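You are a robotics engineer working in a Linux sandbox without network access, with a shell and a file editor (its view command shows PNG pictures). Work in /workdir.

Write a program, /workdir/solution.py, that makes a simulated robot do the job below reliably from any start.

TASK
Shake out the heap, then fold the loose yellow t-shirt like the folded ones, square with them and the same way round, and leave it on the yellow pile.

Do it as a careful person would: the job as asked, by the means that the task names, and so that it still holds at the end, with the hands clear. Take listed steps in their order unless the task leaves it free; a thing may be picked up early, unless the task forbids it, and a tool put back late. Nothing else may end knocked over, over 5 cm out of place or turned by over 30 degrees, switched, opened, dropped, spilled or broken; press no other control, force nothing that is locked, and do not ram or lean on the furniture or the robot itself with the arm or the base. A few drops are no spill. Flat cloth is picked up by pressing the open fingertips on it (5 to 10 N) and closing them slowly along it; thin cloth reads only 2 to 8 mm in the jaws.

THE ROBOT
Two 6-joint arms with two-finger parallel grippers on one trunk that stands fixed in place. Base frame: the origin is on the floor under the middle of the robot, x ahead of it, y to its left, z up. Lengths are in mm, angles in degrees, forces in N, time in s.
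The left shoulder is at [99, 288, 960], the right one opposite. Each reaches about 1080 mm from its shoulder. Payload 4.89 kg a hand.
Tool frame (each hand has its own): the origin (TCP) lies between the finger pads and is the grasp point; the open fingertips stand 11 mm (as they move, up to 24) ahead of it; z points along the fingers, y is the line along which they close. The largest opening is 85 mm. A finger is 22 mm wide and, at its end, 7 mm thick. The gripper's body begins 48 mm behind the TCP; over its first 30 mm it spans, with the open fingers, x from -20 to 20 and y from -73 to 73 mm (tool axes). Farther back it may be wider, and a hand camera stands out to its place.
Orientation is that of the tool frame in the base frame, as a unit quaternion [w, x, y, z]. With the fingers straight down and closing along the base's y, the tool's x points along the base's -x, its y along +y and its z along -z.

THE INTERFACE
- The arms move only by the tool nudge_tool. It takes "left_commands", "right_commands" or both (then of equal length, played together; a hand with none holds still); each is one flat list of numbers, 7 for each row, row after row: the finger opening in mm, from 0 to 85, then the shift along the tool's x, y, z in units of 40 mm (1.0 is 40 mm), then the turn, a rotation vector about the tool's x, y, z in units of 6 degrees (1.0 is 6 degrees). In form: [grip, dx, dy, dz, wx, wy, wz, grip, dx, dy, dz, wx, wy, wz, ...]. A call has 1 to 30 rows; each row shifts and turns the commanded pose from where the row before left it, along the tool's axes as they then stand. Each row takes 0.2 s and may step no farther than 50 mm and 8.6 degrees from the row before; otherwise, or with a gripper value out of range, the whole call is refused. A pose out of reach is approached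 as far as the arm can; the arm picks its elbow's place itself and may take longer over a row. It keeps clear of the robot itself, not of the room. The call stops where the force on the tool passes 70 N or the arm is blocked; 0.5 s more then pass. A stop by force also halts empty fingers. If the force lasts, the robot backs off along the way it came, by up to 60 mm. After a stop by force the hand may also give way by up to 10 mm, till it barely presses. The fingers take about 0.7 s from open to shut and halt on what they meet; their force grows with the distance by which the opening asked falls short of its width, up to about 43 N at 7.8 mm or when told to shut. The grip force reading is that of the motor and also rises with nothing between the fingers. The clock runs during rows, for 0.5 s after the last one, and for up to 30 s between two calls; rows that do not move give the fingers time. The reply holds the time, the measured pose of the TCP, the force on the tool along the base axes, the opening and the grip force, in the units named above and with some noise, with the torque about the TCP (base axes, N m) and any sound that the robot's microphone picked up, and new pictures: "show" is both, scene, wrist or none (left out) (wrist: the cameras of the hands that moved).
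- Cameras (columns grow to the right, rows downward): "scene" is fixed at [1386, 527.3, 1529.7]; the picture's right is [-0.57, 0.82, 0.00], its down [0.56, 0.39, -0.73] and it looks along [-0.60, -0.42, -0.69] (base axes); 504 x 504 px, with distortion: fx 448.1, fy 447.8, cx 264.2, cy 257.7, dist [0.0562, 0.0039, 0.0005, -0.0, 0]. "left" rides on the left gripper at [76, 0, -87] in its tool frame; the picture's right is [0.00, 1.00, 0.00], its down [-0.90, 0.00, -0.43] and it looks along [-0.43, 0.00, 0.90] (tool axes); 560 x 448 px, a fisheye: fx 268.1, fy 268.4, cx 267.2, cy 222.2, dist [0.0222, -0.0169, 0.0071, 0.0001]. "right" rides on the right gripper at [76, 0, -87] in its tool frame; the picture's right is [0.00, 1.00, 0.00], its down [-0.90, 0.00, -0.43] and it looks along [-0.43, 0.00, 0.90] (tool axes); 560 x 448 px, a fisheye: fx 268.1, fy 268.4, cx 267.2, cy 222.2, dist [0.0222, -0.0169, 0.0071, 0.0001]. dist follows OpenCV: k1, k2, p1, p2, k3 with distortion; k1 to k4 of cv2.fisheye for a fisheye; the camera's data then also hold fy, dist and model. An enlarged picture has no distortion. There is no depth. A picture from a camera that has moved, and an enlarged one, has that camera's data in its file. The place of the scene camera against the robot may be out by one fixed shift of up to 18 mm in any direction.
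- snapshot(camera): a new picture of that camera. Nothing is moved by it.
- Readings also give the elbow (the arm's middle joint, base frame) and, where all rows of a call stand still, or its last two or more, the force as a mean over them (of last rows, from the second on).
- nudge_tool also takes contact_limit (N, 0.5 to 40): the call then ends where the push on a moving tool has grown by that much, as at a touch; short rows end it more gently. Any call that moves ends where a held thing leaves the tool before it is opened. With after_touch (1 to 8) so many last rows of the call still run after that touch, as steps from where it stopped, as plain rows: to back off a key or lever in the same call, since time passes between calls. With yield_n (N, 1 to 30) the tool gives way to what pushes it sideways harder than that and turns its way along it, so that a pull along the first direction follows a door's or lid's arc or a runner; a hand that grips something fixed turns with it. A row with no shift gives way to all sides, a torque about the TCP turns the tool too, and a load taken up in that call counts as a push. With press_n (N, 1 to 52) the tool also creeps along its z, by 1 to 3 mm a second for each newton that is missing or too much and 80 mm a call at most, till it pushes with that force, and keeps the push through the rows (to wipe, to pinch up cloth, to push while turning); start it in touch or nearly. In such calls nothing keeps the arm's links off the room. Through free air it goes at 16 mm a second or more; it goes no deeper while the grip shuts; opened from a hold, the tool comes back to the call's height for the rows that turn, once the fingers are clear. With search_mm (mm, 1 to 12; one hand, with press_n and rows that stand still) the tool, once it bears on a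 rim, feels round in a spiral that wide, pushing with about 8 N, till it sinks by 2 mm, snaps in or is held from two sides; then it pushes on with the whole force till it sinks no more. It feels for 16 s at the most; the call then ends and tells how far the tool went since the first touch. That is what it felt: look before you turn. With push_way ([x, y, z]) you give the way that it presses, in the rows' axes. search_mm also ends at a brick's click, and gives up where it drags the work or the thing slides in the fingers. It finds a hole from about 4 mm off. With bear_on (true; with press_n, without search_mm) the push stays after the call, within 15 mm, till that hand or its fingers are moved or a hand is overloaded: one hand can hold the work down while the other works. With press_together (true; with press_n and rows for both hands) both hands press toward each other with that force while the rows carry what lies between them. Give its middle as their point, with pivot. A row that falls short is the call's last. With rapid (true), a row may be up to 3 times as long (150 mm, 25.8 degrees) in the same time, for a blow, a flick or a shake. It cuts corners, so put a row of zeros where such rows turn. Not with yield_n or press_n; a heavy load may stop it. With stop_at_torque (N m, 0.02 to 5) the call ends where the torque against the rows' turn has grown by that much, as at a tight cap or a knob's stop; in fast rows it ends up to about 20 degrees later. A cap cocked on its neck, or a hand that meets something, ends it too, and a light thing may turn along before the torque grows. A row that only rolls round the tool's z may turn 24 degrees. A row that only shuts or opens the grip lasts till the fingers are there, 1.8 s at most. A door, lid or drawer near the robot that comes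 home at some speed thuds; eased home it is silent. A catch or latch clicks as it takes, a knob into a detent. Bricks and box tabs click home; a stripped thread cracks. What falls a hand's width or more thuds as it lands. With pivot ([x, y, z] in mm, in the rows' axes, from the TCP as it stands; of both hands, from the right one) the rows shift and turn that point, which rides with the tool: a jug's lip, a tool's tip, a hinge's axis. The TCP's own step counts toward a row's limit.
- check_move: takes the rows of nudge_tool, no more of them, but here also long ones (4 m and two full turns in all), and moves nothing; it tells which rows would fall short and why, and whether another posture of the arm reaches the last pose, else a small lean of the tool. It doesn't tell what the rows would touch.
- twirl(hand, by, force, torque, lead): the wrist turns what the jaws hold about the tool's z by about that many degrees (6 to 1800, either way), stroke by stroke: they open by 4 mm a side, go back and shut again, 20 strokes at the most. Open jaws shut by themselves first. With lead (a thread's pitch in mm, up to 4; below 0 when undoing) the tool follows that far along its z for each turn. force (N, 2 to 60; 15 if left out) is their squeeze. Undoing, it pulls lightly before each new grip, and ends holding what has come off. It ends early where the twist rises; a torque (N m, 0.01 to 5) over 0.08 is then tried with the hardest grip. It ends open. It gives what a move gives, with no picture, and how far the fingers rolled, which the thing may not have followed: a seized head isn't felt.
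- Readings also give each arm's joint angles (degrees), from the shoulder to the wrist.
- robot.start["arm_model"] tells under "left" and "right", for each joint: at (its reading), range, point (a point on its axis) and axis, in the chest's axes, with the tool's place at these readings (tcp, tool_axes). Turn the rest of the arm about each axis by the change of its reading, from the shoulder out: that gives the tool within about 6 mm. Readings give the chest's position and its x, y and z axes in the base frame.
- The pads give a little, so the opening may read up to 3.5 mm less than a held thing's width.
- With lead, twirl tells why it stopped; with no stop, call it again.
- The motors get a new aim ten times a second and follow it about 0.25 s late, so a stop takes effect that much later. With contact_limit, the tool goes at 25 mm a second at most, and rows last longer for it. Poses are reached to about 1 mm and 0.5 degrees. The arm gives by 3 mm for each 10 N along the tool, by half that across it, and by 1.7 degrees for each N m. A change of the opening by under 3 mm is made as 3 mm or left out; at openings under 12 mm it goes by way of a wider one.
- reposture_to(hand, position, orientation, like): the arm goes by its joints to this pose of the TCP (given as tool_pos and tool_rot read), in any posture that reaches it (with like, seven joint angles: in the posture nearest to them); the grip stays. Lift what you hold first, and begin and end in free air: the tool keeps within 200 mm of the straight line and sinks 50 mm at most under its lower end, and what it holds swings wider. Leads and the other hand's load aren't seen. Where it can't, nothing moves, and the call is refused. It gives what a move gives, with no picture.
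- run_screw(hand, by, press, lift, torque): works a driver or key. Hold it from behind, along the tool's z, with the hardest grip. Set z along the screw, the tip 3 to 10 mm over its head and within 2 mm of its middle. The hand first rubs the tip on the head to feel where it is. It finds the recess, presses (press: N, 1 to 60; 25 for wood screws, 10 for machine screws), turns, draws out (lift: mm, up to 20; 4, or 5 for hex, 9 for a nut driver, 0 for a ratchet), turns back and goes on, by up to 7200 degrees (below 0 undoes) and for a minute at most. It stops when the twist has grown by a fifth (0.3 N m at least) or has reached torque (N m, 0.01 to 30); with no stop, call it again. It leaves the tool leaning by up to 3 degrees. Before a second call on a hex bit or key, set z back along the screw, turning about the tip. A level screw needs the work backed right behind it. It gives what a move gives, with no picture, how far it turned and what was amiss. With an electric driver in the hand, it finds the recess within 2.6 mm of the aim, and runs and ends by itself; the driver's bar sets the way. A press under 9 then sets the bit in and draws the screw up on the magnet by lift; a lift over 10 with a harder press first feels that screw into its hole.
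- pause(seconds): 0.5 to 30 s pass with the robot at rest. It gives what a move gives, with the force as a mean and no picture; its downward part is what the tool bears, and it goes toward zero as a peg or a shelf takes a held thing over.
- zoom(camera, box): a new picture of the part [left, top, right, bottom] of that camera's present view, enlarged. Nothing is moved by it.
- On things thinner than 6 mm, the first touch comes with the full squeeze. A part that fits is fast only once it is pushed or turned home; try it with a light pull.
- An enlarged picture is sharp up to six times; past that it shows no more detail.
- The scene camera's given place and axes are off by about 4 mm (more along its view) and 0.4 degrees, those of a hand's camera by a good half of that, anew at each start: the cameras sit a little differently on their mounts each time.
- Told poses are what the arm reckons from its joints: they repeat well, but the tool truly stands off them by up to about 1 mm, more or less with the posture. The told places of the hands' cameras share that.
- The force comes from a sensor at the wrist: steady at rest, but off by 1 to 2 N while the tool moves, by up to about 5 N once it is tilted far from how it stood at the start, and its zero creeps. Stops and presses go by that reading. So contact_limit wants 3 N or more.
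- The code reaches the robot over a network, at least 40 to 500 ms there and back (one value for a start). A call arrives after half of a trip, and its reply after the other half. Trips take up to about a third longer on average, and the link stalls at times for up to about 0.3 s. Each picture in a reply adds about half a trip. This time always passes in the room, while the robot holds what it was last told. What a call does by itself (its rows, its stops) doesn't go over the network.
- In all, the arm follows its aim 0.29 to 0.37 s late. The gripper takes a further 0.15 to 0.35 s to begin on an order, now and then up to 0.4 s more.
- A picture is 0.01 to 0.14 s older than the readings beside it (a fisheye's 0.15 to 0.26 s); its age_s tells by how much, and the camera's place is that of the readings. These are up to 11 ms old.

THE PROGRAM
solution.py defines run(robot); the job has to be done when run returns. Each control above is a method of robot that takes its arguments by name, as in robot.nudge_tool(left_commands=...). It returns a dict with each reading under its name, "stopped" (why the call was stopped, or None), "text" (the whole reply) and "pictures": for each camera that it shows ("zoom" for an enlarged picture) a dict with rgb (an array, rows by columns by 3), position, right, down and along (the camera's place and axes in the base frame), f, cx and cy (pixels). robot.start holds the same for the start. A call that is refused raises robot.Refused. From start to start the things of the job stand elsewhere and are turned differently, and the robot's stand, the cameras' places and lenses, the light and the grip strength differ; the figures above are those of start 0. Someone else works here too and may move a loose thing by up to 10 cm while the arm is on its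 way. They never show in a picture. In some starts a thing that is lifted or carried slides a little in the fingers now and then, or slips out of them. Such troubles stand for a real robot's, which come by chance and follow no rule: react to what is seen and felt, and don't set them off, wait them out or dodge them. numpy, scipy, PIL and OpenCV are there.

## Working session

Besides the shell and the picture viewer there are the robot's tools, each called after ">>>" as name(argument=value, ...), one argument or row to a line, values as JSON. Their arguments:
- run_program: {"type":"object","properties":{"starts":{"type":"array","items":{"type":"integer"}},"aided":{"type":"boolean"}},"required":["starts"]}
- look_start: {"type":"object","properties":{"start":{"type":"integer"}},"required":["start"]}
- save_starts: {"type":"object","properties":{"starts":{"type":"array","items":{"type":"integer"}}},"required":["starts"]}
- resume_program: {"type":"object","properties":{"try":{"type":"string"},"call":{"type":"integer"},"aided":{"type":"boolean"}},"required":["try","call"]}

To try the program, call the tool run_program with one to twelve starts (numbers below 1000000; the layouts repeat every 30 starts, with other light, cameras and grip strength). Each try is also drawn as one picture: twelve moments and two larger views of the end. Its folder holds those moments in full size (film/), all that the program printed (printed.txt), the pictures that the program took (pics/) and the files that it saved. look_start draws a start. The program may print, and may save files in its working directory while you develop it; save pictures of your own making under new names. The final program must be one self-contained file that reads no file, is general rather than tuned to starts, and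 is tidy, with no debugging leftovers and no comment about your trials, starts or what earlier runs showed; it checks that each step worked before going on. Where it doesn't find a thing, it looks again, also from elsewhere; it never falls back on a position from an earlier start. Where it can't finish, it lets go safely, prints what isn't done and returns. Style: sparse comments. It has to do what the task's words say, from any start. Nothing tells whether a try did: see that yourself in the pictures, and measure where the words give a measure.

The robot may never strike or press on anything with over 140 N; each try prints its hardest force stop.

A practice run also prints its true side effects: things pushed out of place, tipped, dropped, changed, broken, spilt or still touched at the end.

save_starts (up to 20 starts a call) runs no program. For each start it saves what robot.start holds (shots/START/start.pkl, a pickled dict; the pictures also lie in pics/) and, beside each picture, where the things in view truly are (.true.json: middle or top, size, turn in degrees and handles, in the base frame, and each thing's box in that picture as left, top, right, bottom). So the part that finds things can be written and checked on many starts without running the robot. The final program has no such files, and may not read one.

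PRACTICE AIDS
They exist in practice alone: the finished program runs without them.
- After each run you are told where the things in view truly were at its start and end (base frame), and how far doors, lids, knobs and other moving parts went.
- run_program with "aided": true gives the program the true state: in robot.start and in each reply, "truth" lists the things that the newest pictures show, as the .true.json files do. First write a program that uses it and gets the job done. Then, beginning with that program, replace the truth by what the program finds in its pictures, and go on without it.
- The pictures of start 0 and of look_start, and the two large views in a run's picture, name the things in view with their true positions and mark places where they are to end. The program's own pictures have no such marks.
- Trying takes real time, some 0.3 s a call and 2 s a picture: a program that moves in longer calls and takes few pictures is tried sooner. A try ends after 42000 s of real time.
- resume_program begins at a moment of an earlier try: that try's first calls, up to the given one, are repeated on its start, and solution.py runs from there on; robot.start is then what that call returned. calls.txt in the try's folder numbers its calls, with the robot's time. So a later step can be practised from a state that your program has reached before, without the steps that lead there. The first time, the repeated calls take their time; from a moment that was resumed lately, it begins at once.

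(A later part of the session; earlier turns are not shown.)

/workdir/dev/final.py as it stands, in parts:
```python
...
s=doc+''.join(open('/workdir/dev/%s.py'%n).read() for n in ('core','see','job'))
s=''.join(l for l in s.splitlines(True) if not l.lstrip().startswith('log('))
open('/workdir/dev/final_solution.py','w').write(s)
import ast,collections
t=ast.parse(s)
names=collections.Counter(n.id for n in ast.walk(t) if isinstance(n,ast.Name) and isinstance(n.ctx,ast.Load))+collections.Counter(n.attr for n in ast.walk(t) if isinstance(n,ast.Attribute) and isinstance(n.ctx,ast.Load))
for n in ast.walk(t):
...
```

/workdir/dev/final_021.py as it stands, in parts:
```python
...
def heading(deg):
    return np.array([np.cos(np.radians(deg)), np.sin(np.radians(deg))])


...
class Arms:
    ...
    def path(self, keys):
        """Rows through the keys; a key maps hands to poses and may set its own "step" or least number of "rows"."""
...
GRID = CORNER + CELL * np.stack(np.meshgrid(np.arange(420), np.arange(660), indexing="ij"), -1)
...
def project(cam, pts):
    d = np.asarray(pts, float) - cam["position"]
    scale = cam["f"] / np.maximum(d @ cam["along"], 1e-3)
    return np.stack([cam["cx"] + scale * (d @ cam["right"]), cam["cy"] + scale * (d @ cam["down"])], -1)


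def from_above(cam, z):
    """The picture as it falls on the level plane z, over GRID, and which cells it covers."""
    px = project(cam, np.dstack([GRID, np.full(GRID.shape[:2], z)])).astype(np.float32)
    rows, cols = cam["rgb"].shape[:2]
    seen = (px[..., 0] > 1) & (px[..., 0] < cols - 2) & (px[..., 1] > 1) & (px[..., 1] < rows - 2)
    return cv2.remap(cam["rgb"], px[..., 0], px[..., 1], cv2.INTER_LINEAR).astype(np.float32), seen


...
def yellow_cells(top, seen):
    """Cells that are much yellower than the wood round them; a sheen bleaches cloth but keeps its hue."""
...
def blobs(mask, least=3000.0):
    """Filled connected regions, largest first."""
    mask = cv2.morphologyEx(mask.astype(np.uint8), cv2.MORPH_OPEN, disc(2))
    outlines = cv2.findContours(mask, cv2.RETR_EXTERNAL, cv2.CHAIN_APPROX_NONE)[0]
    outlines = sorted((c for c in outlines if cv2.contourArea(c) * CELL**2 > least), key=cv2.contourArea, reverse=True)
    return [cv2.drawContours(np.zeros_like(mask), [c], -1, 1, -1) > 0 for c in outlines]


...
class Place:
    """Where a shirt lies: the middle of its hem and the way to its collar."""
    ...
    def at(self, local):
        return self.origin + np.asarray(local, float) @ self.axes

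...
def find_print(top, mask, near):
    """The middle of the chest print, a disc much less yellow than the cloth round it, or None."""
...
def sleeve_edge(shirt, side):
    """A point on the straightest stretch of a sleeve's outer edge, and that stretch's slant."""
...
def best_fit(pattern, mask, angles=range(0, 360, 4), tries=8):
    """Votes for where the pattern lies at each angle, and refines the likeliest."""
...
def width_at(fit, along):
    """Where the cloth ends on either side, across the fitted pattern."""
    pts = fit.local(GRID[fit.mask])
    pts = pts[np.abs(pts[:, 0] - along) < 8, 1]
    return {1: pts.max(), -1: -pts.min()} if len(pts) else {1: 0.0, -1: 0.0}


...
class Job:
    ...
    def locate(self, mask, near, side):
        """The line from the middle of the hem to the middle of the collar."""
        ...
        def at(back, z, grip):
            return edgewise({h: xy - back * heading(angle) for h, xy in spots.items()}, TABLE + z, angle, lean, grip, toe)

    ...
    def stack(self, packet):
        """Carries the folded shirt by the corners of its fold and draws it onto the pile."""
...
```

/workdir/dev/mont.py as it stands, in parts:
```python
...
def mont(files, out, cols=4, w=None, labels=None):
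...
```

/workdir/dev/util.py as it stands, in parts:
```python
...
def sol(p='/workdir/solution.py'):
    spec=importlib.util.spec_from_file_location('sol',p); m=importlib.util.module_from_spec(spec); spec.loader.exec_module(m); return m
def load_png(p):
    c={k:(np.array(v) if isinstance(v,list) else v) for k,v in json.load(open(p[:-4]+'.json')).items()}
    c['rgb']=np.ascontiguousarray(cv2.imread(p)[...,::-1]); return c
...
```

```bash
cd /workdir; sed -n 760,1080p solution.py
```

```text
            return {h: tips_at(h, middle + SIDE[h] * span / 2 * across(way), z, yaw[h]) for h in HANDS}

        span = max(norm(line), 200)
        middle, high = np.array([670.0, right_end[1] + span / 2 - 15]), TABLE + drop + (100 if shake else 25)
        A.go({h: A.at[h] + 30 * UP for h in HANDS}, held(middle, high, span - 25))
        if self.holding(HANDS):
            A.go({**held(middle, high, span + give), "step": 5}, contact_limit=4)
        if not self.holding(HANDS):
            for h in HANDS:
                if self.holding([h]):
                    self.trail(h, h == "right")
            return False
        span = norm(tips(A.at["left"]) - tips(A.at["right"])) - 10
        keys = [held(middle, high, span)]
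        if shake:
            keys += [{**held(middle, high + dz, span), "step": 149} for dz in (-110, 0, -110, 0, 0)]
        last = np.asarray(right_end) + span / 2 * across(way)
        end = held(last, TABLE + 8, span)
        A.go(*keys, held(last - (drop + 20) * way, TABLE + drop + 15, span))
        self.next = [held(last - 35 * way, TABLE + 35, span), end, *self.let_go(end, 36 if sweep else 45, 30 * way if sweep else None)]
        return True

    def clear_of_pile(self, place):
        off = np.abs(self.pile.local(place.at(SHIRT.pts)) - (325, 0))
        return not np.any((off[:, 0] < 148) & (off[:, 1] < 126))

    def work_place(self):
        """Where the shirt is to be folded: its collar toward the robot, clear of the pile."""
        places = [Place((988, y), 177) for y in range(150, 240, 10)]
        return next(filter(self.clear_of_pile, places), places[-1])

    def by_hem(self, fit):
        if min(fit.shows(mirrored(HEM, s), 90, 26) for s in (1, -1)) < 0.5:
            return None
        corners = [snap(fit.mask, fit.at(mirrored(HEM, s)), unit(fit.at(mirrored(HEM, s)) - fit.at((165, 0))), 45) for s in (1, -1)]
        if any(c is None for c in corners):
            return None
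        return self.pair([(c + np.array([14, -16 * s]) @ fit.axes, fit.axes[0]) for c, s in zip(corners, (1, -1))], 42)

    def by_ends(self, mask, opening):
        edge = cv2.convexHull(outline(mask & ON_TABLE).astype(np.float32))[:, 0]
        far = np.linalg.norm(edge[:, None] - edge[None], axis=2)
        return far.max() > 330 and self.tip_pair(mask, edge[list(np.unravel_index(far.argmax(), far.shape))], opening)

    def by_corner(self, mask):
        """One end of cloth that was held across its diagonal, and the corner that hung lowest."""
        edge = outline(mask & ON_TABLE)
        low = min(sharp_tips(mask)[:5], key=lambda p: p[0])
        for end in sorted(edge[[edge[:, 1].argmin(), edge[:, 1].argmax()]], key=lambda p: -norm(p - low)):
            grips = norm(end - low) > 200 and self.tip_pair(mask, [end, low], 42)
            if grips:
                return grips
        return None

    def smooth_sleeves(self, fit):
        """Draws both sleeves outward, which unrolls the shoulders."""
        shirt = self.locate(fit.mask, fit, 1)
        grips, shifts = {}, {}
        for h, side in zip(HANDS, (-1, 1)):
            point, slant = sleeve_edge(shirt, side)
            point = point - 14 * heading(slant + 90)
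            grips[h] = pinch_pose(h, shirt.at(mirrored(point, side)), TABLE, heading(shirt.angle + side * slant), 36)
            shifts[h] = mirrored(np.clip(CUFF - point, (-10, 0), (30, 55)), side) @ shirt.axes
        self.drag(grips, shifts)

    def spread(self):
        """Shakes the shirt out till it lies flat on its face, with the collar toward the robot."""
        last = None
        for turn in range(HOLDS + 1):
            mask = self.look()
            fit, place = best_fit(SHIRT, mask), self.work_place()
            known, opening = fit.score > 370, 60 if turn < 2 else 45
            sleeves = [sleeve_tip(fit, s) for s in (1, -1)]
            reach = min(0 if p is None else abs(fit.local(p)[1]) for p in sleeves)
            if known and fit.filled > 0.75 and abs(wrap(fit.angle - 176)) < 20:
                if find_print(self.top, mask, fit.at(PRINT)) is not None:
                    last = self.draw_out(mask, [p for p in sleeves[::-1] if p is not None], 45) and "trail"
                    continue
                body = [w for along in (60, 120, 180) for w in width_at(fit, along).values()]
                shoulder = min(width_at(fit, 370).values())
                if min(body) > 140 and max(body) < 178 and shoulder > 114 and norm(fit.origin - place.origin) < 50:
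                    if reach > (205 if last == "smooth" else 226):
                        return fit
                    if reach > 189 and last != "smooth":
                        self.smooth_sleeves(fit)
                        last = "smooth"
                        continue
            if turn == HOLDS:
                break
            hem = known and last not in ("hem", "smooth", "trail") and self.by_hem(fit)
            arms = known and last != "sleeves" and self.tip_pair(mask, sleeves)
            farthest = last == "trail" and self.by_ends(mask, opening)
            corner = last == "ends" and self.by_corner(mask)
            if hem:
                last = self.shake_and_lay(hem, 420, 25, place.at((27, 143)), place.angle - 180, False, True) and "hem"
            elif arms:
                last = self.shake_and_lay(arms, 320, 70, (935, 0)) and "sleeves"
            elif farthest:
                last = self.shake_and_lay(farthest, 300, 130, (910, 0)) and "ends"
            elif corner:
                last = self.shake_and_lay(corner, 400, 130, (960, 0)) and "corner"
            else:
                points, leftward = sharp_tips(mask), False
                if last in ("ends", "sleeves", "corner"):
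                    points = sorted(points[:4], key=lambda p: p[0])
                    leftward = points[0][1] > GRID[mask][:, 1].mean()
                last = self.draw_out(mask, points, opening, leftward) and "trail"
        raise Setback("the shirt would not lie flat")

    # ------------------------------------------------------------ folding

    def sleeve_plans(self, shirt, side, width):
        """Ways to take a sleeve: the pinch, its goal, and the hand's lean there."""
        pts = mirrored(shirt.local(GRID[shirt.mask & ON_TABLE]), side)
        pts = pts[(pts[:, 0] > 245) & (pts[:, 0] < 365)]
        if not np.any(pts[:, 1] > 150):
            raise Setback("a sleeve was not found")
        for inward, closing in ((26, -5), (26, -35), (42, -35)) if side > 0 else ((26, 30), (42, 30), (56, 30)):
            u = pts[:, 1].max() - inward
            patch = np.array([np.median(pts[np.abs(pts[:, 1] - u) < 6, 0]), u])
            goal = np.array([patch[0] + (7 if side > 0 else 2), 2 * (width + (35 if side > 0 else 40)) - u])
            for tilt in (20, 28, 36):
                q = pinch_pose("right", shirt.at(mirrored(patch, side)), TABLE, heading(shirt.angle + side * closing), 42, tilt, 36)
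                if q is not None:
                    yield q, shirt.at(mirrored(goal, side)), q[4:6] if side < 0 else min(tilt + 8, 36) * heading(50)

    def side_plan(self, shirt, side, width, inset, opening):
        """The pinches at one side's lower corner and sleeve, and the keys that turn it over."""
        along = max(ends(shirt.mask, shirt)[0] + 28, (shirt.origin[0] - 990) * (side > 0))
        corner = width_at(shirt, along)[side] - inset
        left = pinch_pose("left", shirt.at(mirrored((along, corner), side)), TABLE, shirt.axes[1], opening, most_tilt=36, strict=3)
        if left is None:
            return None, None
        travel = (90 if side > 0 else 78) - 2.8 * (inset - 12)
        hem = turn_over("left", left, shirt.at(mirrored((along, corner - travel), side)), left[4:6])
        for right, goal, lean in self.sleeve_plans(shirt, side, width):
            grips = {"left": left, "right": right}
            rows = [dict(zip(HANDS, row)) for row in zip(hem, turn_over("right", right, goal, lean, 80))]
            if apart(grips) and apart(rows[-1]) and min(map(arms_gap, rows)) > 14:
                return grips, rows
        return None, None

    def locate(self, mask, near, side):
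        """The line from the middle of the hem to the middle of the collar."""
        fit = best_fit(SHIRT if side > 0 else ONE_SIDE_IN, mask, near.angle + np.arange(-16, 17, 4))
        widths = width_at(fit, 50)
        hem = fit.at((0, np.mean([s * (widths[s] - HEM[1]) for s in {side, -1}])))
        collar = find_collar(mask, fit)
        if collar is None:
            collar = fit.at((424, 0))
        shirt = Place(collar - 424 * unit(collar - hem), azimuth(collar - hem))
        shirt.mask = mask
        return shirt

    def fold_side(self, shirt, side):
        bite = (12, 42)
        for _ in range(3):
            shirt = self.locate(self.look(), shirt, side)
            width = HALF_WIDTH if side > 0 else np.clip(2 * HALF_WIDTH - width_at(shirt, 330)[1], HALF_WIDTH - 6, HALF_WIDTH + 6)
            grips, rows = self.side_plan(shirt, side, width, *bite)
            if grips is None:
                goal = Place((min(shirt.origin[0], 992), max(shirt.origin[1], 150) if side > 0 else 135), 178)
                points = ((300, -100), (300, 100)) if side > 0 else ((50, 50), (320, 50))
                self.slide(shirt, goal, dict(zip(HANDS, points)), 50)
            elif self.pinch(grips):
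                self.next = [{h: self.arms.at[h] + 5 * UP for h in HANDS}, *rows, *self.let_go(rows[-1], 42)]
                return shirt
            else:
                bite = (24, 60)
        raise Setback("a side would not turn over")

    def place_strip(self, strip):
        """The shirt with both sides folded in, once its shoulders stand over the table's edge."""
        for _ in range(4):
            mask = self.look(8)
            strip = Band(mask, strip, 40, 370)
            strip.origin = strip.at((ends(mask, strip)[0], 0))
            short = (strip.origin[0] - EDGE) / -strip.axes[0][0] - 379
            require(74 < strip.half_width(340) < 99 and strip.sticks_out() < 20 and abs(short) < 110, "the sides do not lie straight")
            if -10 < short < 8:
                return strip
            shift, press_at = (short + 10, 345 - 0.3 * short) if short > 0 else (short - 3, 100)
            self.slide(strip, Place(strip.at((shift, 0)), strip.angle), {"left": (press_at, 0)})
        raise Setback("the shirt would not slide")

    def clamp(self, spots, angle, lean, lift=0, toe=(0, 0)):
        """Takes cloth that stands over the table's edge by its faces; lets go again unless both hands hold some."""
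        A = self.arms

        def at(back, z, grip):
            return edgewise({h: xy - back * heading(angle) for h, xy in spots.items()}, TABLE + z, angle, lean, grip, toe)

        A.go(at(50, 40, 85), at(50, -44 + lift, 85), {**at(0, -44 + lift, 85), "rows": 2})
        closing = [at(0, -18, 85), *(at(0, lift - grip / 6, grip) for grip in (68, 51, 34, 17))]
        A.go(*closing, {**at(0, lift + 2, 0), "rows": 4})
        if not self.holding(spots):
            self.next = [*closing[::-1], at(60, -30, 85), at(60, 90, 85)]
        return self.holding(spots)

    def fold_half(self, strip):
        """Draws the strip nearer by its shoulders and turns them over onto the hem."""
        A = self.arms
        angle = wrap(strip.angle - 180)
        way = heading(angle)
        half = max(strip.half_width(390) - 16, 70)
        spots = {h: strip.at((0, -SIDE[h] * half)) for h in HANDS}
        along = max((xy[0] - EDGE + 10) / way[0] for xy in spots.values())
        spots = {h: xy - along * way for h, xy in spots.items()}
        if not self.clamp(spots, angle, 64):
            raise Setback("the shoulders were missed")
        drag = strip.at((FOLD, 0))[0] - (EDGE - 40)
        flap = along - FOLD

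        def held(on, z, lean):
            return edgewise({h: xy + on * way for h, xy in spots.items()}, z, angle, lean)

        rows = [held(2 * flap * on - drag, TABLE + 28 + flap * up, np.interp(on, (0, 0.5, 0.9), (40, 0, -35))) for on, up in arc(14)]
        A.go(held(-20, TABLE + 60, 50), held(flap - drag - 115, TABLE + 148, 25), *rows[4:])
        self.next = self.let_go(rows[-1], 30, 60 * way)
        return Place(strip.at((FOLD + drag, 0)), angle)

    def place_packet(self, packet):
        """The folded shirt, from the middle of its fold, once that stands over the table's edge."""
        for _ in range(3):
            mask = self.look(16)
            packet = Band(mask, Place(packet.at((ends(mask, packet, 70)[0], 0)), packet.angle), 20, 165)
            packet.origin = packet.at((ends(mask, packet, 70)[0], 0))
            spot = find_print(self.top, mask, packet.at(PRINT - (211, 0)))
            require(spot is not None, "the front does not lie on top")
            packet.extra, aside = packet.local(spot) - PRINT + (211, 0)
            require(abs(packet.extra + 2) < 26 - self.margin and abs(aside) < 20 - self.margin, "the collar does not lie in the middle")
            require(76 < packet.half_width(130) < 100 and packet.sticks_out() < 15 - self.margin, "the folded shirt is not square")
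            short = max(packet.at((0, s * 70))[0] for s in (1, -1)) - (EDGE - 39)
            if short < 16:
                return packet
            self.slide(packet, Place(packet.at((-short - 6, 0)), packet.angle), {"left": (65 + 0.25 * short, 0)})
        raise Setback("the folded shirt would not slide")

    def stack(self, packet):
        """Carries the folded shirt by the corners of its fold and draws it onto the pile."""
        A = self.arms
        half = np.clip(packet.half_width(30) - 18, 62, 76)
        deep = min(34, *((EDGE - 13 - packet.at((0, s * half))[0]) / packet.axes[0][0] for s in (1, -1)))

        def held(place, on, z, lean, grip=0.0):
            return edgewise({h: place.at((deep + on, SIDE[h] * half)) for h in HANDS}, z, wrap(place.angle), lean, grip, TOE)

        if not self.clamp({h: packet.at((deep, SIDE[h] * half)) for h in HANDS}, packet.angle, 58, 10, TOE):
            raise Setback("the fold was missed")
        goal = Place(self.pile.at((222 - 0.3 * packet.extra, 0)), wrap(self.pile.angle))
        slant = np.interp(goal.angle, (0, 20), (74, 60))
        stretch = {on: arm_shape("left", held(goal, on, PILE_TOP + 210, slant)["left"])[0] for on in range(120, 225, 5)}
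        far = max((on for on in stretch if stretch[on] < REACH - 6), default=120)
        A.go(held(packet, 25, TABLE + 100, 58), held(packet, 110, TABLE + 210, 58), held(packet, 130, PILE_TOP + 230, 58))
        if not self.holding(HANDS):
            down = held(packet, 200, TABLE + 60, 40)
            self.next = [down, *self.let_go(down, 60, -60 * packet.axes[0])]
            raise Setback("the folded shirt slipped")
        self.stacked = True
        laying = ((far, 220, slant), (far, 190, slant), (60, 80, 64), (20, 30, 60), (0, 16, 45))
        A.go(*(held(goal, on, PILE_TOP + up, lean) for on, up, lean in laying))
        opened, *away = (held(goal, on, PILE_TOP + up, 45, 32) for on, up in ((0, 13), (-45, 13), (-50, 110)))
        A.go({**opened, "rows": 4}, *away, {"left": LOOK, "right": self.over_pile()})

    def pile_outline(self, z):
        top, seen = from_above(self.picture("right"), z)
        found = blobs(yellow_cells(top, seen), 20000)
        if not found:
            raise Setback("the pile was not found")
        return top, found[0], self.pile.local(outline(found[0])) - (325.5, 0)

    def check_pile(self):
        top, mask, edge = self.pile_outline(PILE_TOP + 14)
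        spot, limit = find_print(top, mask, self.pile.at(PRINT)), 25 - self.margin
        require(spot is not None, "the front does not lie on top")
        require(np.all(np.abs(self.pile.local(spot) - PRINT) < (limit + 5, limit - 4)), "the collar does not lie in the middle")
        require(np.all(np.abs(edge) < PILE_SIZE / 2 + limit), "the edges do not match the pile's")
        require(np.all(np.ptp(edge, axis=0) < PILE_SIZE + limit), "the size does not match the pile's")
        require(Band(mask, self.pile, 235, 395).sticks_out() < 15 - self.margin, "something sticks out")
        # Seen at a slant, cloth that stands up seems to reach beyond the pile.
        angle = wrap(self.pile.angle)
        self.arms.go({"right": pose(self.pile.at((200, 0)), 985, angle, 40 * heading(angle))})
        beyond = self.pile_outline(PILE_TOP + 42)[2][:, 0].max() - edge[:, 0].max()
        require(beyond < 0, "the collar stands up")

    def take_off_pile(self):
        for spot in ((290, -40), (340, 30), (250, 0)):
            q = pinch_pose("right", self.pile.at(spot), PILE_TOP + 8, self.pile.axes[1])
            if q is not None and self.pinch({"right": q}):
                self.trail("right", True)
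                self.stacked = False
                return

    def attempt(self, margin):
        self.margin = margin
        if self.stacked:
            self.take_off_pile()
        shirt = self.spread()
        for side in (1, -1):
            shirt = self.fold_side(shirt, side)
        self.stack(self.place_packet(self.fold_half(self.place_strip(shirt))))
        self.check_pile()


def run(robot):
    job = Job(robot)
    for margin in MARGINS:
        try:
            job.attempt(margin)
            return
        except (Setback, robot.Refused, ValueError) as error:
            print("Setback:", error)
            job.clear_hands()
        if job.arms.state["time"] > TIME_LIMIT:
            break
    print("Not done:", "the shirt lies on the pile, but not neatly." if job.stacked else "the shirt is not folded and on the pile.")
```

```bash
cd /workdir; ls runs; ls runs/021* | head -30; cat dev/t9.py; cat dev/util.py; cat dev/seq.py; cat dev/build.sh; cat dev/tail.py; cat dev/exp.py | head -60; nproc
```

```text
002_start1
003_start1
004_start0
004_start10
004_start12
004_start14
004_start2
004_start3
004_start4
004_start5
004_start6
004_start7
004_start8
004_start9
005_start2
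006_start4
007_start0
007_start1
007_start10
007_start12
007_start13
007_start17
007_start2
007_start3
007_start4
007_start5
007_start6
007_start9
008_start2
009_start2
010_start2
011_start0
011_start1
011_start10
011_start12
011_start2
011_start3
011_start4
011_start5
011_start6
011_start7
011_start8
011_start9
012_start1
012_start2
012_start3
012_start4
012_start5
012_start8
013_start6
014_start1
014_start2
014_start3
014_start4
014_start5
014_start6
014_start8
015_start1
015_start10
015_start14
015_start15
015_start16
015_start2
015_start3
015_start4
015_start5
015_start6
015_start7
015_start8
016_start1
016_start10
016_start15
016_start17
016_start2
016_start5
016_start6
016_start7
016_start8
017_start1
017_start10
017_start14
017_start15
017_start17
017_start2
017_start3
017_start4
017_start5
017_start6
017_start7
017_start8
018_start1
018_start10
018_start14
018_start15
018_start17
018_start2
018_start3
018_start4
018_start5
018_start6
018_start7
018_start8
019_start1
019_start10
019_start14
019_start15
019_start18
019_start2
019_start3
019_start4
019_start5
019_start6
019_start7
019_start8
020_start0
020_start1
020_start11
020_start12
020_start13
020_start16
020_start19
020_start2
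020_start3
020_start6
020_start7
020_start9
021_start20
021_start21
021_start22
021_start23
021_start24
021_start25
021_start26
021_start27
021_start28
021_start29
021_start30
021_start47
runs/021_start20:
calls.txt
film
film.png
pics
printed.txt
solution.py

runs/021_start21:
calls.txt
film
film.png
pics
printed.txt
solution.py

runs/021_start22:
calls.txt
film
film.png
pics
printed.txt
solution.py

runs/021_start23:
calls.txt
film
film.png
pics
printed.txt
import sys, glob
sys.path.insert(0,'/workdir/dev')
from util import *
S=sol('/workdir/dev/final_solution.py')
ims=[];names=[]
def crop(s,i,end):
    fs=[f for f in sorted(glob.glob(f'/workdir/runs/021_start{s}/pics/*_zoom.png')) if load_png(f)['position'][1]>0]
    c=load_png(fs[i]); top,seen=S.from_above(c,748)
    m=S.blobs(S.yellow_cells(top,seen)&(S.GRID[...,1]>-110)&(S.GRID[...,0]>560))[0]
    p=S.GRID[m]; t=p[np.argmin(p[:,1]*end)]; ctr=t+[0,end*60]
    g=np.stack(np.meshgrid(np.arange(110,-110,-.58),np.arange(110,-110,-.58),indexing='ij'),-1)+ctr
    px=S.project(c,np.dstack([g,np.full(g.shape[:2],748)])).astype(np.float32)
    ims.append(cv2.remap(c['rgb'],px[...,0],px[...,1],cv2.INTER_CUBIC)[...,::-1].copy()); names.append(f's{s} {i}')
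for s,i0,end in ((28,1,1),(22,1,1),(20,28,1),(28,13,1)):
    for i in range(i0,i0+5): crop(s,i,end)
mont(ims,'view/cf.png',5,None,names)
import sys, json, glob, pickle, importlib.util, numpy as np, cv2
sys.path.insert(0,'/workdir/dev')
from mont import mont
def sol(p='/workdir/solution.py'):
    spec=importlib.util.spec_from_file_location('sol',p); m=importlib.util.module_from_spec(spec); spec.loader.exec_module(m); return m
def load_png(p):
    c={k:(np.array(v) if isinstance(v,list) else v) for k,v in json.load(open(p[:-4]+'.json')).items()}
    c['rgb']=np.ascontiguousarray(cv2.imread(p)[...,::-1]); return c
def load_k(p):
    d=pickle.load(open(p,'rb'))
    for c in d['pictures'].values(): c['rgb']=cv2.imdecode(c['rgb'],1)
    d['cam']=list(d['pictures'].values())[0]
    d['shirt']=([t for t in d.get('truth') or [] if t['name']=='yellow t-shirt'] or [None])[0]
    return d
def upright(im):
    return np.ascontiguousarray(im[::-1,::-1])
# seq.py OUT RUN START [first last] : the left camera's views, from above
import sys, glob
sys.path.insert(0,'/workdir/dev')
from util import *
S=sol('/workdir/dev/final_solution.py')
out,run,s=sys.argv[1:4]
fs=[f for f in sorted(glob.glob(f'/workdir/runs/{run}_start{s}/pics/*_zoom.png')) if load_png(f)['position'][1]>0]
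a,b=(int(sys.argv[4]),int(sys.argv[5])) if len(sys.argv)>4 else (0,len(fs))
mm=float(sys.argv[6]) if len(sys.argv)>6 else 2.6
ims=[];names=[]
for i,f in list(enumerate(fs))[a:b]:
    c=load_png(f)
    g=np.stack(np.meshgrid(np.arange(1070,510,-mm),np.arange(560,-140,-mm),indexing='ij'),-1)
    px=S.project(c,np.dstack([g,np.full(g.shape[:2],748)])).astype(np.float32)
    ims.append(cv2.remap(c['rgb'],px[...,0],px[...,1],cv2.INTER_AREA)[...,::-1].copy()); names.append('%d %s'%(i,f.split('/')[-1][:3]))
mont(ims,out,int(2000/(700/mm)),None,names); print(len(fs))
cd /workdir; cat dev/core.py dev/see.py ${1:-dev/job.py} dev/tail.py > solution.py


import sys, time, pickle
_T = [time.time(), 0.0]
_N = [0]
_TAGS = {"find_pile": "pile", "spread": "spread", "fold_side": "side", "place_strip": "strip", "place_packet": "half", "check_pile": "end"}
_V = {}
_SEEN = {}


def log(*a):
    if isinstance(a[0], Arms):
        return log_call(*a)
    with open("log.txt", "a") as f:
        print(*[np.round(x, 1).tolist() if isinstance(x, np.ndarray) else round(float(x), 2) if isinstance(x, (float, np.floating)) else x for x in a], file=f)


def log_call(A, n, done, options):
    s = A.state
    log("  call n=%d/%d %s t=%.1f (+%.1f, real %.0f)" % (done, n, options or "", s["time"], s["time"] - _T[1], time.time() - _T[0]),
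        *["%s %s e%.0f F%s g%.1f" % (h[0], np.round(s[h + "_tool_pos"]).astype(int).tolist(), norm(s[h + "_tool_pos"] - A.at[h][:3]), np.round(s[h + "_ft_force"]).astype(int).tolist(), s[h + "_finger_gap"]) for h in HANDS], s["stopped"] or "")
    extra = [l for l in s["text"].split("\n") if l and not l.startswith(("left_", "right_", "left joints allow", "right joints allow", "time", "chest", "pictures")) and l != s["stopped"]]
    if extra:
        log("   ", extra)
    for t in s.get("truth") or []:
        if t["name"] == "yellow t-shirt":
            log("      T", np.array(t["own_corners"]).astype(int).tolist(), t["neck"], t["lies_open"], t["top_z"])
    _T[:] = time.time(), s["time"]


def keep(tag, reply, **more):
    _N[0] += 1
    truth = {t["name"]: t for t in reply.get("truth") or []}
    t = truth.get("yellow t-shirt")
    log("PIC", _N[0], tag, "t=%s" % reply.get("time"), t and (np.array(t["own_corners"]).astype(int).tolist(), t["neck"], t["lies_open"], t["top_z"]))
    pics = {k: dict(v, rgb=cv2.imencode(".png", v["rgb"])[1]) for k, v in reply["pictures"].items()}
    with open("k%02d_%s.pkl" % (_N[0], tag), "wb") as f:
        pickle.dump(dict(pictures=pics, truth=reply.get("truth"), **more), f)


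def _tag():
    f = sys._getframe()
    while f.f_code.co_name not in _TAGS:
        f = f.f_back
    return _TAGS[f.f_code.co_name]


def _picture(self, hand):
    tag = _tag()
    r = self.robot.zoom(camera=hand, box=[90, 10, 445, 300] if hand == "left" else [130, 0, 405, 250])
    if tag == "end" and self.arms.at["right"][Z] < 1000:
        tag = "slant"
    if tag != "pile" or self.pile is None or _V.get("piles"):
        keep(tag, r, at=self.arms.at)
    if tag == "end":
        cam = self.robot.start["pictures"]["scene"]
        p = np.r_[self.pile.at((325, 0)), 790]
        half = 190 * cam["f"] / norm(p - cam["position"])
        c = np.clip(project(cam, p), half, 504 - half)
        keep("end_scene", self.robot.zoom(camera="scene", box=[int(v) for v in (*(c - half), *(c + half))]), at=self.arms.at)
    return r["pictures"]["zoom"]


Job.picture = _picture


def require(good, otherwise):
    _SEEN[otherwise] = _SEEN.get(otherwise, 0) + 1
    forced = _V.get("fail") and _V["fail"] in otherwise and _SEEN[otherwise] == 1
    log("CHECK", otherwise, "ok" if good else "FAILED", "forced" if forced else "")
    if forced or (not good and otherwise not in _V.get("lax", ())):
        raise Setback(otherwise)


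_run = run


def run(robot):
    p = robot.start["left_tool_pos"]
    _V.update(VARIANTS.get(int(round(p[0] * 10)) * 10000 + int(round(p[1] * 10)), {}))
    globals().update({k: v for k, v in _V.items() if k.isupper()})
    log("variant", _V)
    _run(robot)


VARIANTS = {}


TABLE = 740.0
WATCH = pose((600, -110), 1200, 10, (8, 24))


class Abort(Exception):
    pass


class Job:
    def __init__(self, robot):
        self.robot, self.arms = robot, Arms(robot)
        self.variant = int(round(robot.start["left_tool_pos"][0] * 10))

    def look(self, hand, tag, scene=True):
        if scene:
            keep(tag + "_scene", self.robot.snapshot(camera="scene"), at=self.arms.at)
        r = self.robot.zoom(camera=hand, box=[90, 40, 450, 330])
        keep(tag, r, at=self.arms.at)
        top, seen = from_above(r["pictures"]["zoom"], TABLE + 4)
        found = [b for b in blobs(yellow_cells(top, seen)) if GRID[b].mean(0)[1] > -60]
        if not found:
            raise Abort("no shirt")
        return found[0]

    def pinch(self, hand, xy, closing, also={}):
        A = self.arms
        q = pinch_pose(hand, xy, TABLE, closing, 60, A.at[hand][YAW])
        if q is None:
            raise Abort("out of reach %s %s" % (hand, xy))
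        log("pinch", hand, xy, closing, q)
        over = q + 110 * UP
        way = [{hand: moved(A.at[hand], grip=60), "rows": 3}, {hand: moved(A.at[hand], z=over[Z] + 20, grip=60)}] if A.at[hand][Z] < over[Z] else []
        if self.variant % 2:
            A.go(*way, {hand: over, **also}, {hand: q + 14 * UP}, {hand: q + 1 * UP})
            q = A.at[hand]
            A.go(*[{hand: moved(q, grip=g)} for g in (60, 60, 30, 0)], press_n=7)
        else:
            side = np.r_[frame(q)[:, 0] * [1, 1, 0], 0, 0, 0, 0]
            shut = [{hand: moved(q + (tip_length(g) - tip_length(60) - 1) * UP + (-1) ** i * 1.6 * side, grip=g)} for i, g in enumerate((60, 45, 30, 15, 0, 0, 0, 0, 0))]
            A.go(*way, {hand: over, **also}, {hand: q + 14 * UP}, {hand: q - 1 * UP}, *shut)

    def shake(self, q):
        return [{**{h: p + dz * UP for h, p in q.items()}, "step": 149} for dz in (-110, 0, -110, 0, 0, 0)]

    def trail(self):
        A = self.arms
        q = A.at["left"]
        high = pose((850, 50), 1340, -25, 60 * heading(-25), 0)
        A.go({"left": q + 30 * UP}, {"left": moved(high, xy=(q[:2] + high[:2]) / 2, z=1150, lean=high[4:6] * 0.6), "right": WATCH}, {"left": high})
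        keep("hang", self.robot.snapshot(camera="right"), at=A.at)
        if A.gap("left") < 1:
            raise Abort("empty")
        if self.variant // 2 % 2:
            A.go(*self.shake({"left": A.at["left"]}))
            keep("shaken", self.robot.snapshot(camera="right"), at=A.at)
        A.go({"left": pose((670, 530), 810, -10, (0, 0), 0)}, {"left": pose((655, 590), 790, -10, (0, 0), 0)})
        mask = self.look("right", "trail")
        edge = outline(mask)
2
```

View /workdir/view/cf.png

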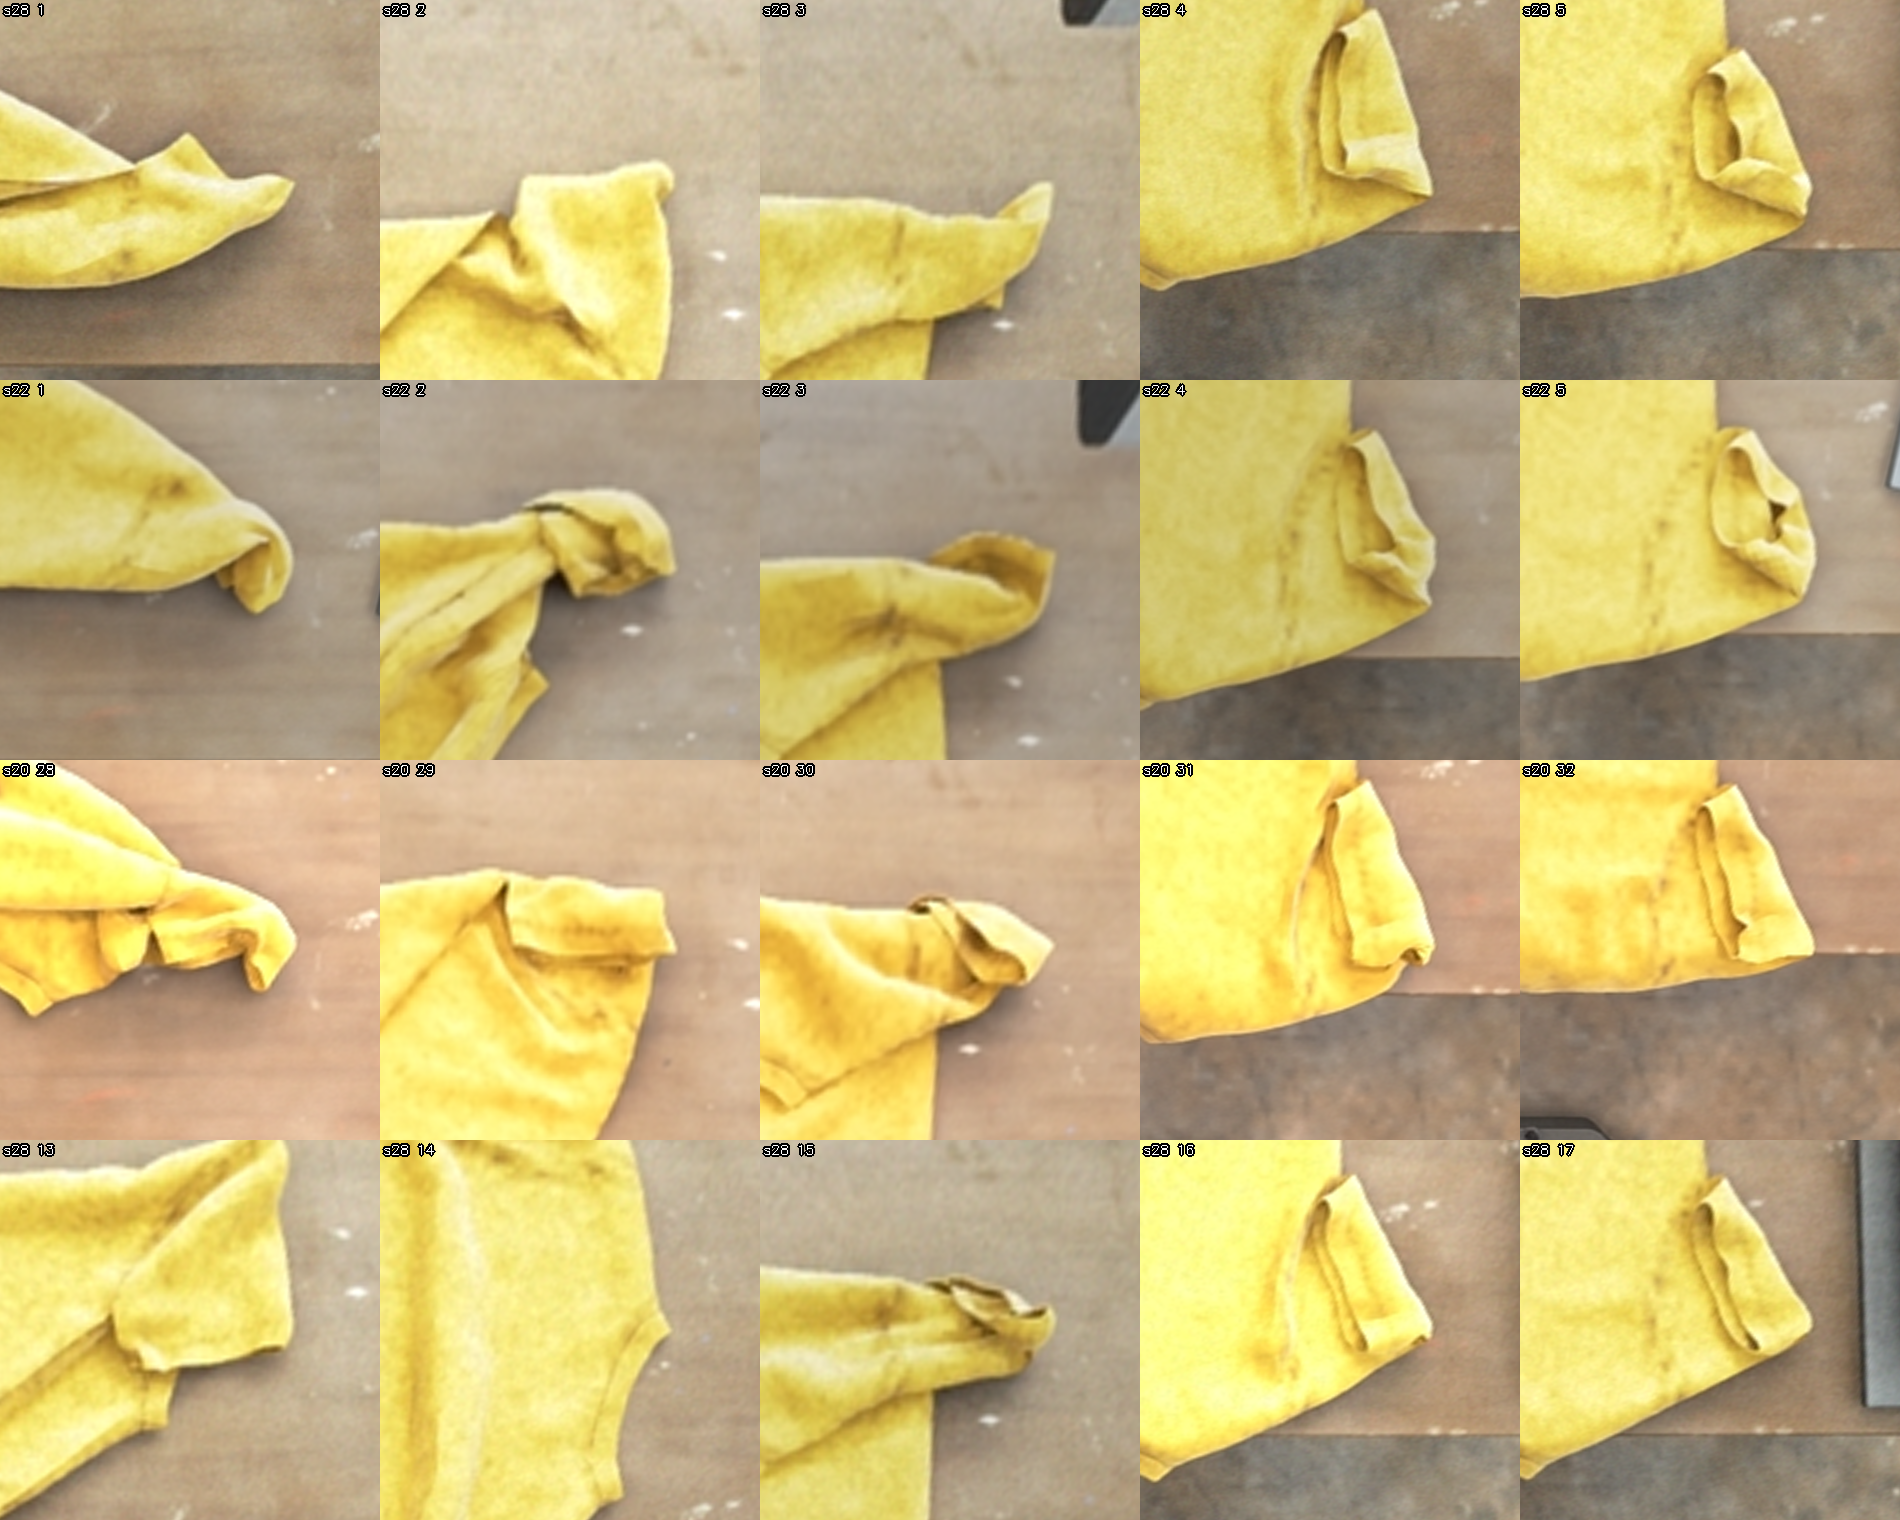

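```bash
cd /workdir; ls runs/020_start0 runs/020_start0/pics | head -40; cat runs/021_start28/calls.txt | cut -c1-150 | head -60; cat dev/replay.py; cat dev/final.py; cat dev/mont.py
```

```text
runs/020_start0:
calls.txt
film
film.png
k01_pile.pkl
k02_spread.pkl
k03_spread.pkl
k04_spread.pkl
k05_spread.pkl
k06_spread.pkl
k07_spread.pkl
k08_spread.pkl
k09_side.pkl
k10_side.pkl
k11_strip.pkl
k12_strip.pkl
k13_half.pkl
k14_spread.pkl
k15_spread.pkl
k16_spread.pkl
k17_spread.pkl
k18_spread.pkl
k19_spread.pkl
k20_spread.pkl
k21_spread.pkl
k22_spread.pkl
k23_spread.pkl
k24_spread.pkl
k25_spread.pkl
k26_side.pkl
k27_side.pkl
k28_side.pkl
k29_strip.pkl
k30_strip.pkl
k31_half.pkl
log.txt
pics
printed.txt
solution.py

1 3.2 s nudge_tool
2 3.3 s zoom
3 3.5 s zoom
4 7.2 s nudge_tool
5 10.9 s nudge_tool
6 19.2 s nudge_tool
7 22.1 s nudge_tool
8 22.2 s zoom
9 22.4 s zoom
10 26.5 s nudge_tool
11 29.8 s nudge_tool
12 32.6 s nudge_tool
13 35.5 s nudge_tool
14 38.0 s nudge_tool
15 45.9 s nudge_tool
16 46.0 s zoom
17 46.2 s zoom
18 49.6 s nudge_tool
19 52.6 s nudge_tool
20 55.7 s nudge_tool
21 58.5 s nudge_tool
22 61.0 s nudge_tool
23 68.5 s nudge_tool
24 68.5 s zoom
25 68.7 s zoom
26 72.4 s nudge_tool
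27 75.7 s nudge_tool
28 78.4 s nudge_tool
29 80.2 s nudge_tool
30 81.9 s nudge_tool
31 89.5 s nudge_tool
32 90.6 s nudge_tool
33 90.7 s zoom
34 90.9 s zoom
35 95.2 s nudge_tool
36 97.4 s nudge_tool
37 101.1 s nudge_tool
38 101.2 s zoom
39 101.4 s zoom
40 102.7 s nudge_tool
41 102.8 s zoom
42 103.0 s zoom
43 106.7 s nudge_tool
44 109.0 s nudge_tool
45 116.4 s nudge_tool
46 116.5 s zoom
47 116.7 s zoom
48 120.9 s nudge_tool
49 124.6 s nudge_tool
50 131.6 s nudge_tool
51 131.7 s zoom
52 131.9 s zoom
53 135.0 s nudge_tool
54 136.7 s nudge_tool
55 139.4 s nudge_tool
56 139.5 s zoom
57 139.7 s zoom
58 144.2 s nudge_tool
59 147.4 s nudge_tool
60 151.6 s nudge_tool
# replay.py RUN START [variant start]: kinematic robot fed with the pictures of an earlier try
import sys,os,glob,pickle
sys.path.insert(0,'/workdir/dev')
from util import *
import mock, core as C
class Still:
    def __init__(s): s.pins={}; s.v=np.zeros((1,3)); s.x=np.array([[0,0,0.]]); s.uv=np.zeros((1,2))
    def step(s,*a): pass
    def factor(s): pass
class R(mock.Robot):
    def __init__(s,run,start,vs):
        st=pickle.load(open(f'/workdir/shots/{vs}/start.pkl','rb')); s.cams=st['pictures']
        s.tools={h:(np.array(st[h+'_tool_pos']),C.DOWN.copy()) for h in C.HANDS}; s.g={h:85. for h in C.HANDS}; s.t=0; s.calls=0
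        s.c=Still(); s.film=[]; s.pile=(np.array([790,-250.]),0); s.start=s.reply(None); s.start['pictures']=st['pictures']
        s.files=sorted(glob.glob(f'/workdir/runs/{run}_start{start}/k*.pkl')); s.used=set(); s.tag=None
    def draw(s,c,shape): return np.zeros(shape+(3,),np.uint8)
    def reply(s,stopped,cams=()):
        r=mock.Robot.reply(s,stopped); r['truth']=None
        for h in C.HANDS: r[h+'_finger_gap']=max(s.g[h],4.)
        return r
    def zoom(s,camera,box):
        if camera=='scene': return mock.Robot.zoom(s,camera,box)
        tag=sys._getframe(1).f_locals['tag']
        fs=[f for f in s.files if f.endswith('_%s.pkl'%tag)]
        if tag=='slant' and not fs: fs=[f for f in s.files if f.endswith('_end.pkl')]
        if tag=='spread' and s.files[0].split('/')[-2].startswith('019'): fs+=[f.replace('/k','//k') for f in s.files if f.endswith('_side.pkl')][:1]
        if tag=='side' and len(fs)==1: fs=[f for f in s.files if f.endswith('_spread.pkl')][-1:]*1+fs; fs[0]=fs[0].replace('/k','//k')
        f=([f for f in fs if f not in s.used] or fs[-1:])[0]; s.used.add(f)
        o=s.reply(None); o['pictures']={'zoom':load_k(f)['cam']}; return o
if __name__=='__main__':
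    run,start=sys.argv[1:3]; os.system('rm -rf /tmp/rp; mkdir -p /tmp/rp'); os.chdir('/tmp/rp')
    m=sol(); m.keep=lambda *a,**k:None
    r=R(run,start,sys.argv[3] if len(sys.argv)>3 else start)
    try: m.run(r)
    finally:
        os.system(r"grep -v '^  call\|^pinch\|^fit\|^pile\|^span\|^body\|^collar' log.txt | cut -c1-250"); print('sim %.0f s, %d calls'%(r.t,r.calls))
import re
doc='''"""Shakes out the loose t-shirt, folds it like the others and lays it on their pile.

The shirt is taken up and laid down again till it lies flat on its face. Its sides are turned in, its shoulders
are turned over onto the hem, and it is carried to the pile by its fold. Each step is checked in a picture; after
a setback the shirt is shaken out and folded anew. Lengths are in mm and angles in degrees, in the base frame.
"""
'''
s=doc+''.join(open('/workdir/dev/%s.py'%n).read() for n in ('core','see','job'))
s=''.join(l for l in s.splitlines(True) if not l.lstrip().startswith('log('))
open('/workdir/dev/final_solution.py','w').write(s)
import ast,collections
t=ast.parse(s)
names=collections.Counter(n.id for n in ast.walk(t) if isinstance(n,ast.Name) and isinstance(n.ctx,ast.Load))+collections.Counter(n.attr for n in ast.walk(t) if isinstance(n,ast.Attribute) and isinstance(n.ctx,ast.Load))
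for n in ast.walk(t):
    if isinstance(n,(ast.FunctionDef,ast.ClassDef)) and not names[n.name] and n.name not in('run','__init__'): print('unused def',n.name)
    if isinstance(n,ast.Name) and isinstance(n.ctx,ast.Store) and not names[n.id] and n.id!='_': print('unused',n.id,n.lineno)
    if isinstance(n,ast.Attribute) and isinstance(n.ctx,ast.Store) and not names[n.attr]: print('unused attr',n.attr,n.lineno)
    if isinstance(n,ast.FunctionDef):
        L={m.id for m in ast.walk(n) if isinstance(m,ast.Name) and isinstance(m.ctx,ast.Load)}
        for m in ast.walk(n):
            if isinstance(m,ast.Name) and isinstance(m.ctx,ast.Store) and m.id not in L and m.id!='_': print('unused local',m.id,m.lineno)
        for a in n.args.args:
            if a.arg not in L and a.arg!='self': print('unused arg',a.arg,n.name)
print(len(s.splitlines()),'lines; long:',[i+1 for i,l in enumerate(s.splitlines()) if len(l)>140])
import sys, cv2, numpy as np
def mont(files, out, cols=4, w=None, labels=None):
    ims=[cv2.imread(f) if isinstance(f,str) else f for f in files]
    if w: ims=[cv2.resize(i,(w,int(i.shape[0]*w/i.shape[1])),interpolation=cv2.INTER_AREA) for i in ims]
    H=max(i.shape[0] for i in ims); W=max(i.shape[1] for i in ims)
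    rows=(len(ims)+cols-1)//cols
    o=np.zeros((rows*H,cols*W,3),np.uint8)
    for k,i in enumerate(ims):
        i=i.copy()
        l=labels[k] if labels else (files[k][-28:] if isinstance(files[k],str) else str(k))
        cv2.putText(i,l,(3,14),0,0.45,(0,0,0),3); cv2.putText(i,l,(3,14),0,0.45,(255,255,255),1)
        o[k//cols*H:k//cols*H+i.shape[0],k%cols*W:k%cols*W+i.shape[1]]=i
    cv2.imwrite(out,o)
if __name__=='__main__':
    mont(sys.argv[4:],sys.argv[1],int(sys.argv[2]),int(sys.argv[3]) or None)
```

```bash
cd /workdir; cat > dev/c1.py <<'EOF'
# collect flat states
import sys, glob, pickle, os
sys.path.insert(0,'/workdir/dev')
from util import *
S=sol('/workdir/dev/final_021.py')
J=S.Job.__new__(S.Job)
out=[]
for d in sorted(glob.glob('/workdir/runs/0[12][0-9]_start*')):
    run=os.path.basename(d)
    if int(run[:3]) not in [int(a) for a in sys.argv[2:]]: continue
    fs=[f for f in sorted(glob.glob(d+'/pics/*_zoom.png')) if json.load(open(f[:-4]+'.json'))['position'][1]>100 and json.load(open(f[:-4]+'.json'))['position'][0]<900]
    for i,f in enumerate(fs):
        c=load_png(f); top,seen=S.from_above(c,744)
        try:
            bl=[b for b in S.blobs(S.yellow_cells(top,seen)&(S.GRID[...,1]>-135)&(S.GRID[...,0]>525))]
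            m=bl[0]
            area=m.sum()*4
            if area<125000: continue
            fit=S.best_fit(S.SHIRT,m,range(156,200,4),4)
            if not (fit.score>370 and fit.filled>0.75): continue
            body=[w for a in (60,120,180) for w in S.width_at(fit,a).values()]
            sh=min(S.width_at(fit,370).values())
            if not(min(body)>140 and max(body)<178 and sh>100): continue
            if S.find_print(top,m,fit.at(S.PRINT)) is not None: continue
            shirt=J.locate(m,fit,1)
            out.append(dict(run=run,i=i,f=f,origin=shirt.origin,angle=shirt.angle,fo=fit.origin,fa=fit.angle,sh=sh,mask=np.packbits(m)))
        except Exception as e: print(run,i,e)
pickle.dump(out,open(sys.argv[1],'wb')); print(len(out))
EOF
(time python dev/c1.py /tmp/flat_a.pkl 17 18 19) 2>&1 | tail -8 & (time python dev/c1.py /tmp/flat_b.pkl 16 20 21) 2>&1 | tail -8; wait
```

```text
018_start7 11 list index out of range
44

real	0m34.692s
user	0m31.148s
sys	0m2.747s
016_start7 2 list index out of range
016_start7 3 list index out of range
020_start7 9 list index out of range
88

real	0m52.149s
user	0m47.958s
sys	0m3.936s
```

```bash
cd /workdir; cat > dev/c2.py <<'EOF'
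import sys, pickle
sys.path.insert(0,'/workdir/dev')
from util import *
S=sol('/workdir/dev/final_021.py')
D=pickle.load(open('/tmp/flat_a.pkl','rb'))+pickle.load(open('/tmp/flat_b.pkl','rb'))
D.sort(key=lambda d:(d['run'],d['i']))
items=[]
for d in D:
    c=load_png(d['f']); sh=S.Place(d['origin'],d['angle']); sh.mask=np.unpackbits(d['mask'])[:420*660].reshape(420,660)>0
    for side in (1,-1):
        try: p,sl=S.sleeve_edge(sh,side)
        except Exception: continue
        g=np.stack(np.meshgrid(np.arange(200,400,1.),np.arange(110,280,1.),indexing='ij'),-1)*[1,side]
        px=S.project(c,np.dstack([sh.at(g),np.full(g.shape[:2],748)])).astype(np.float32)
        im=cv2.remap(c['rgb'],px[...,0],px[...,1],cv2.INTER_CUBIC)[...,::-1].copy()
        out=p@S.heading(30+90)
        items.append(dict(d=d,side=side,p=p,sl=sl,out=out,im=im))
pickle.dump(items,open('/tmp/sleeves.pkl','wb'))
order=sorted(range(len(items)),key=lambda k:items[k]['out'])
print(len(items))
for n in range(0,len(order),88):
    ks=order[n:n+88]
    mont([items[k]['im'] for k in ks],'view/sl%d.png'%(n//88),11,None,['%d %s.%d %d'%(k,items[k]['d']['run'][1:].replace('_start','s'),items[k]['d']['i'],items[k]['out']) for k in ks])
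EOF
python dev/c2.py
```

```text
264
```

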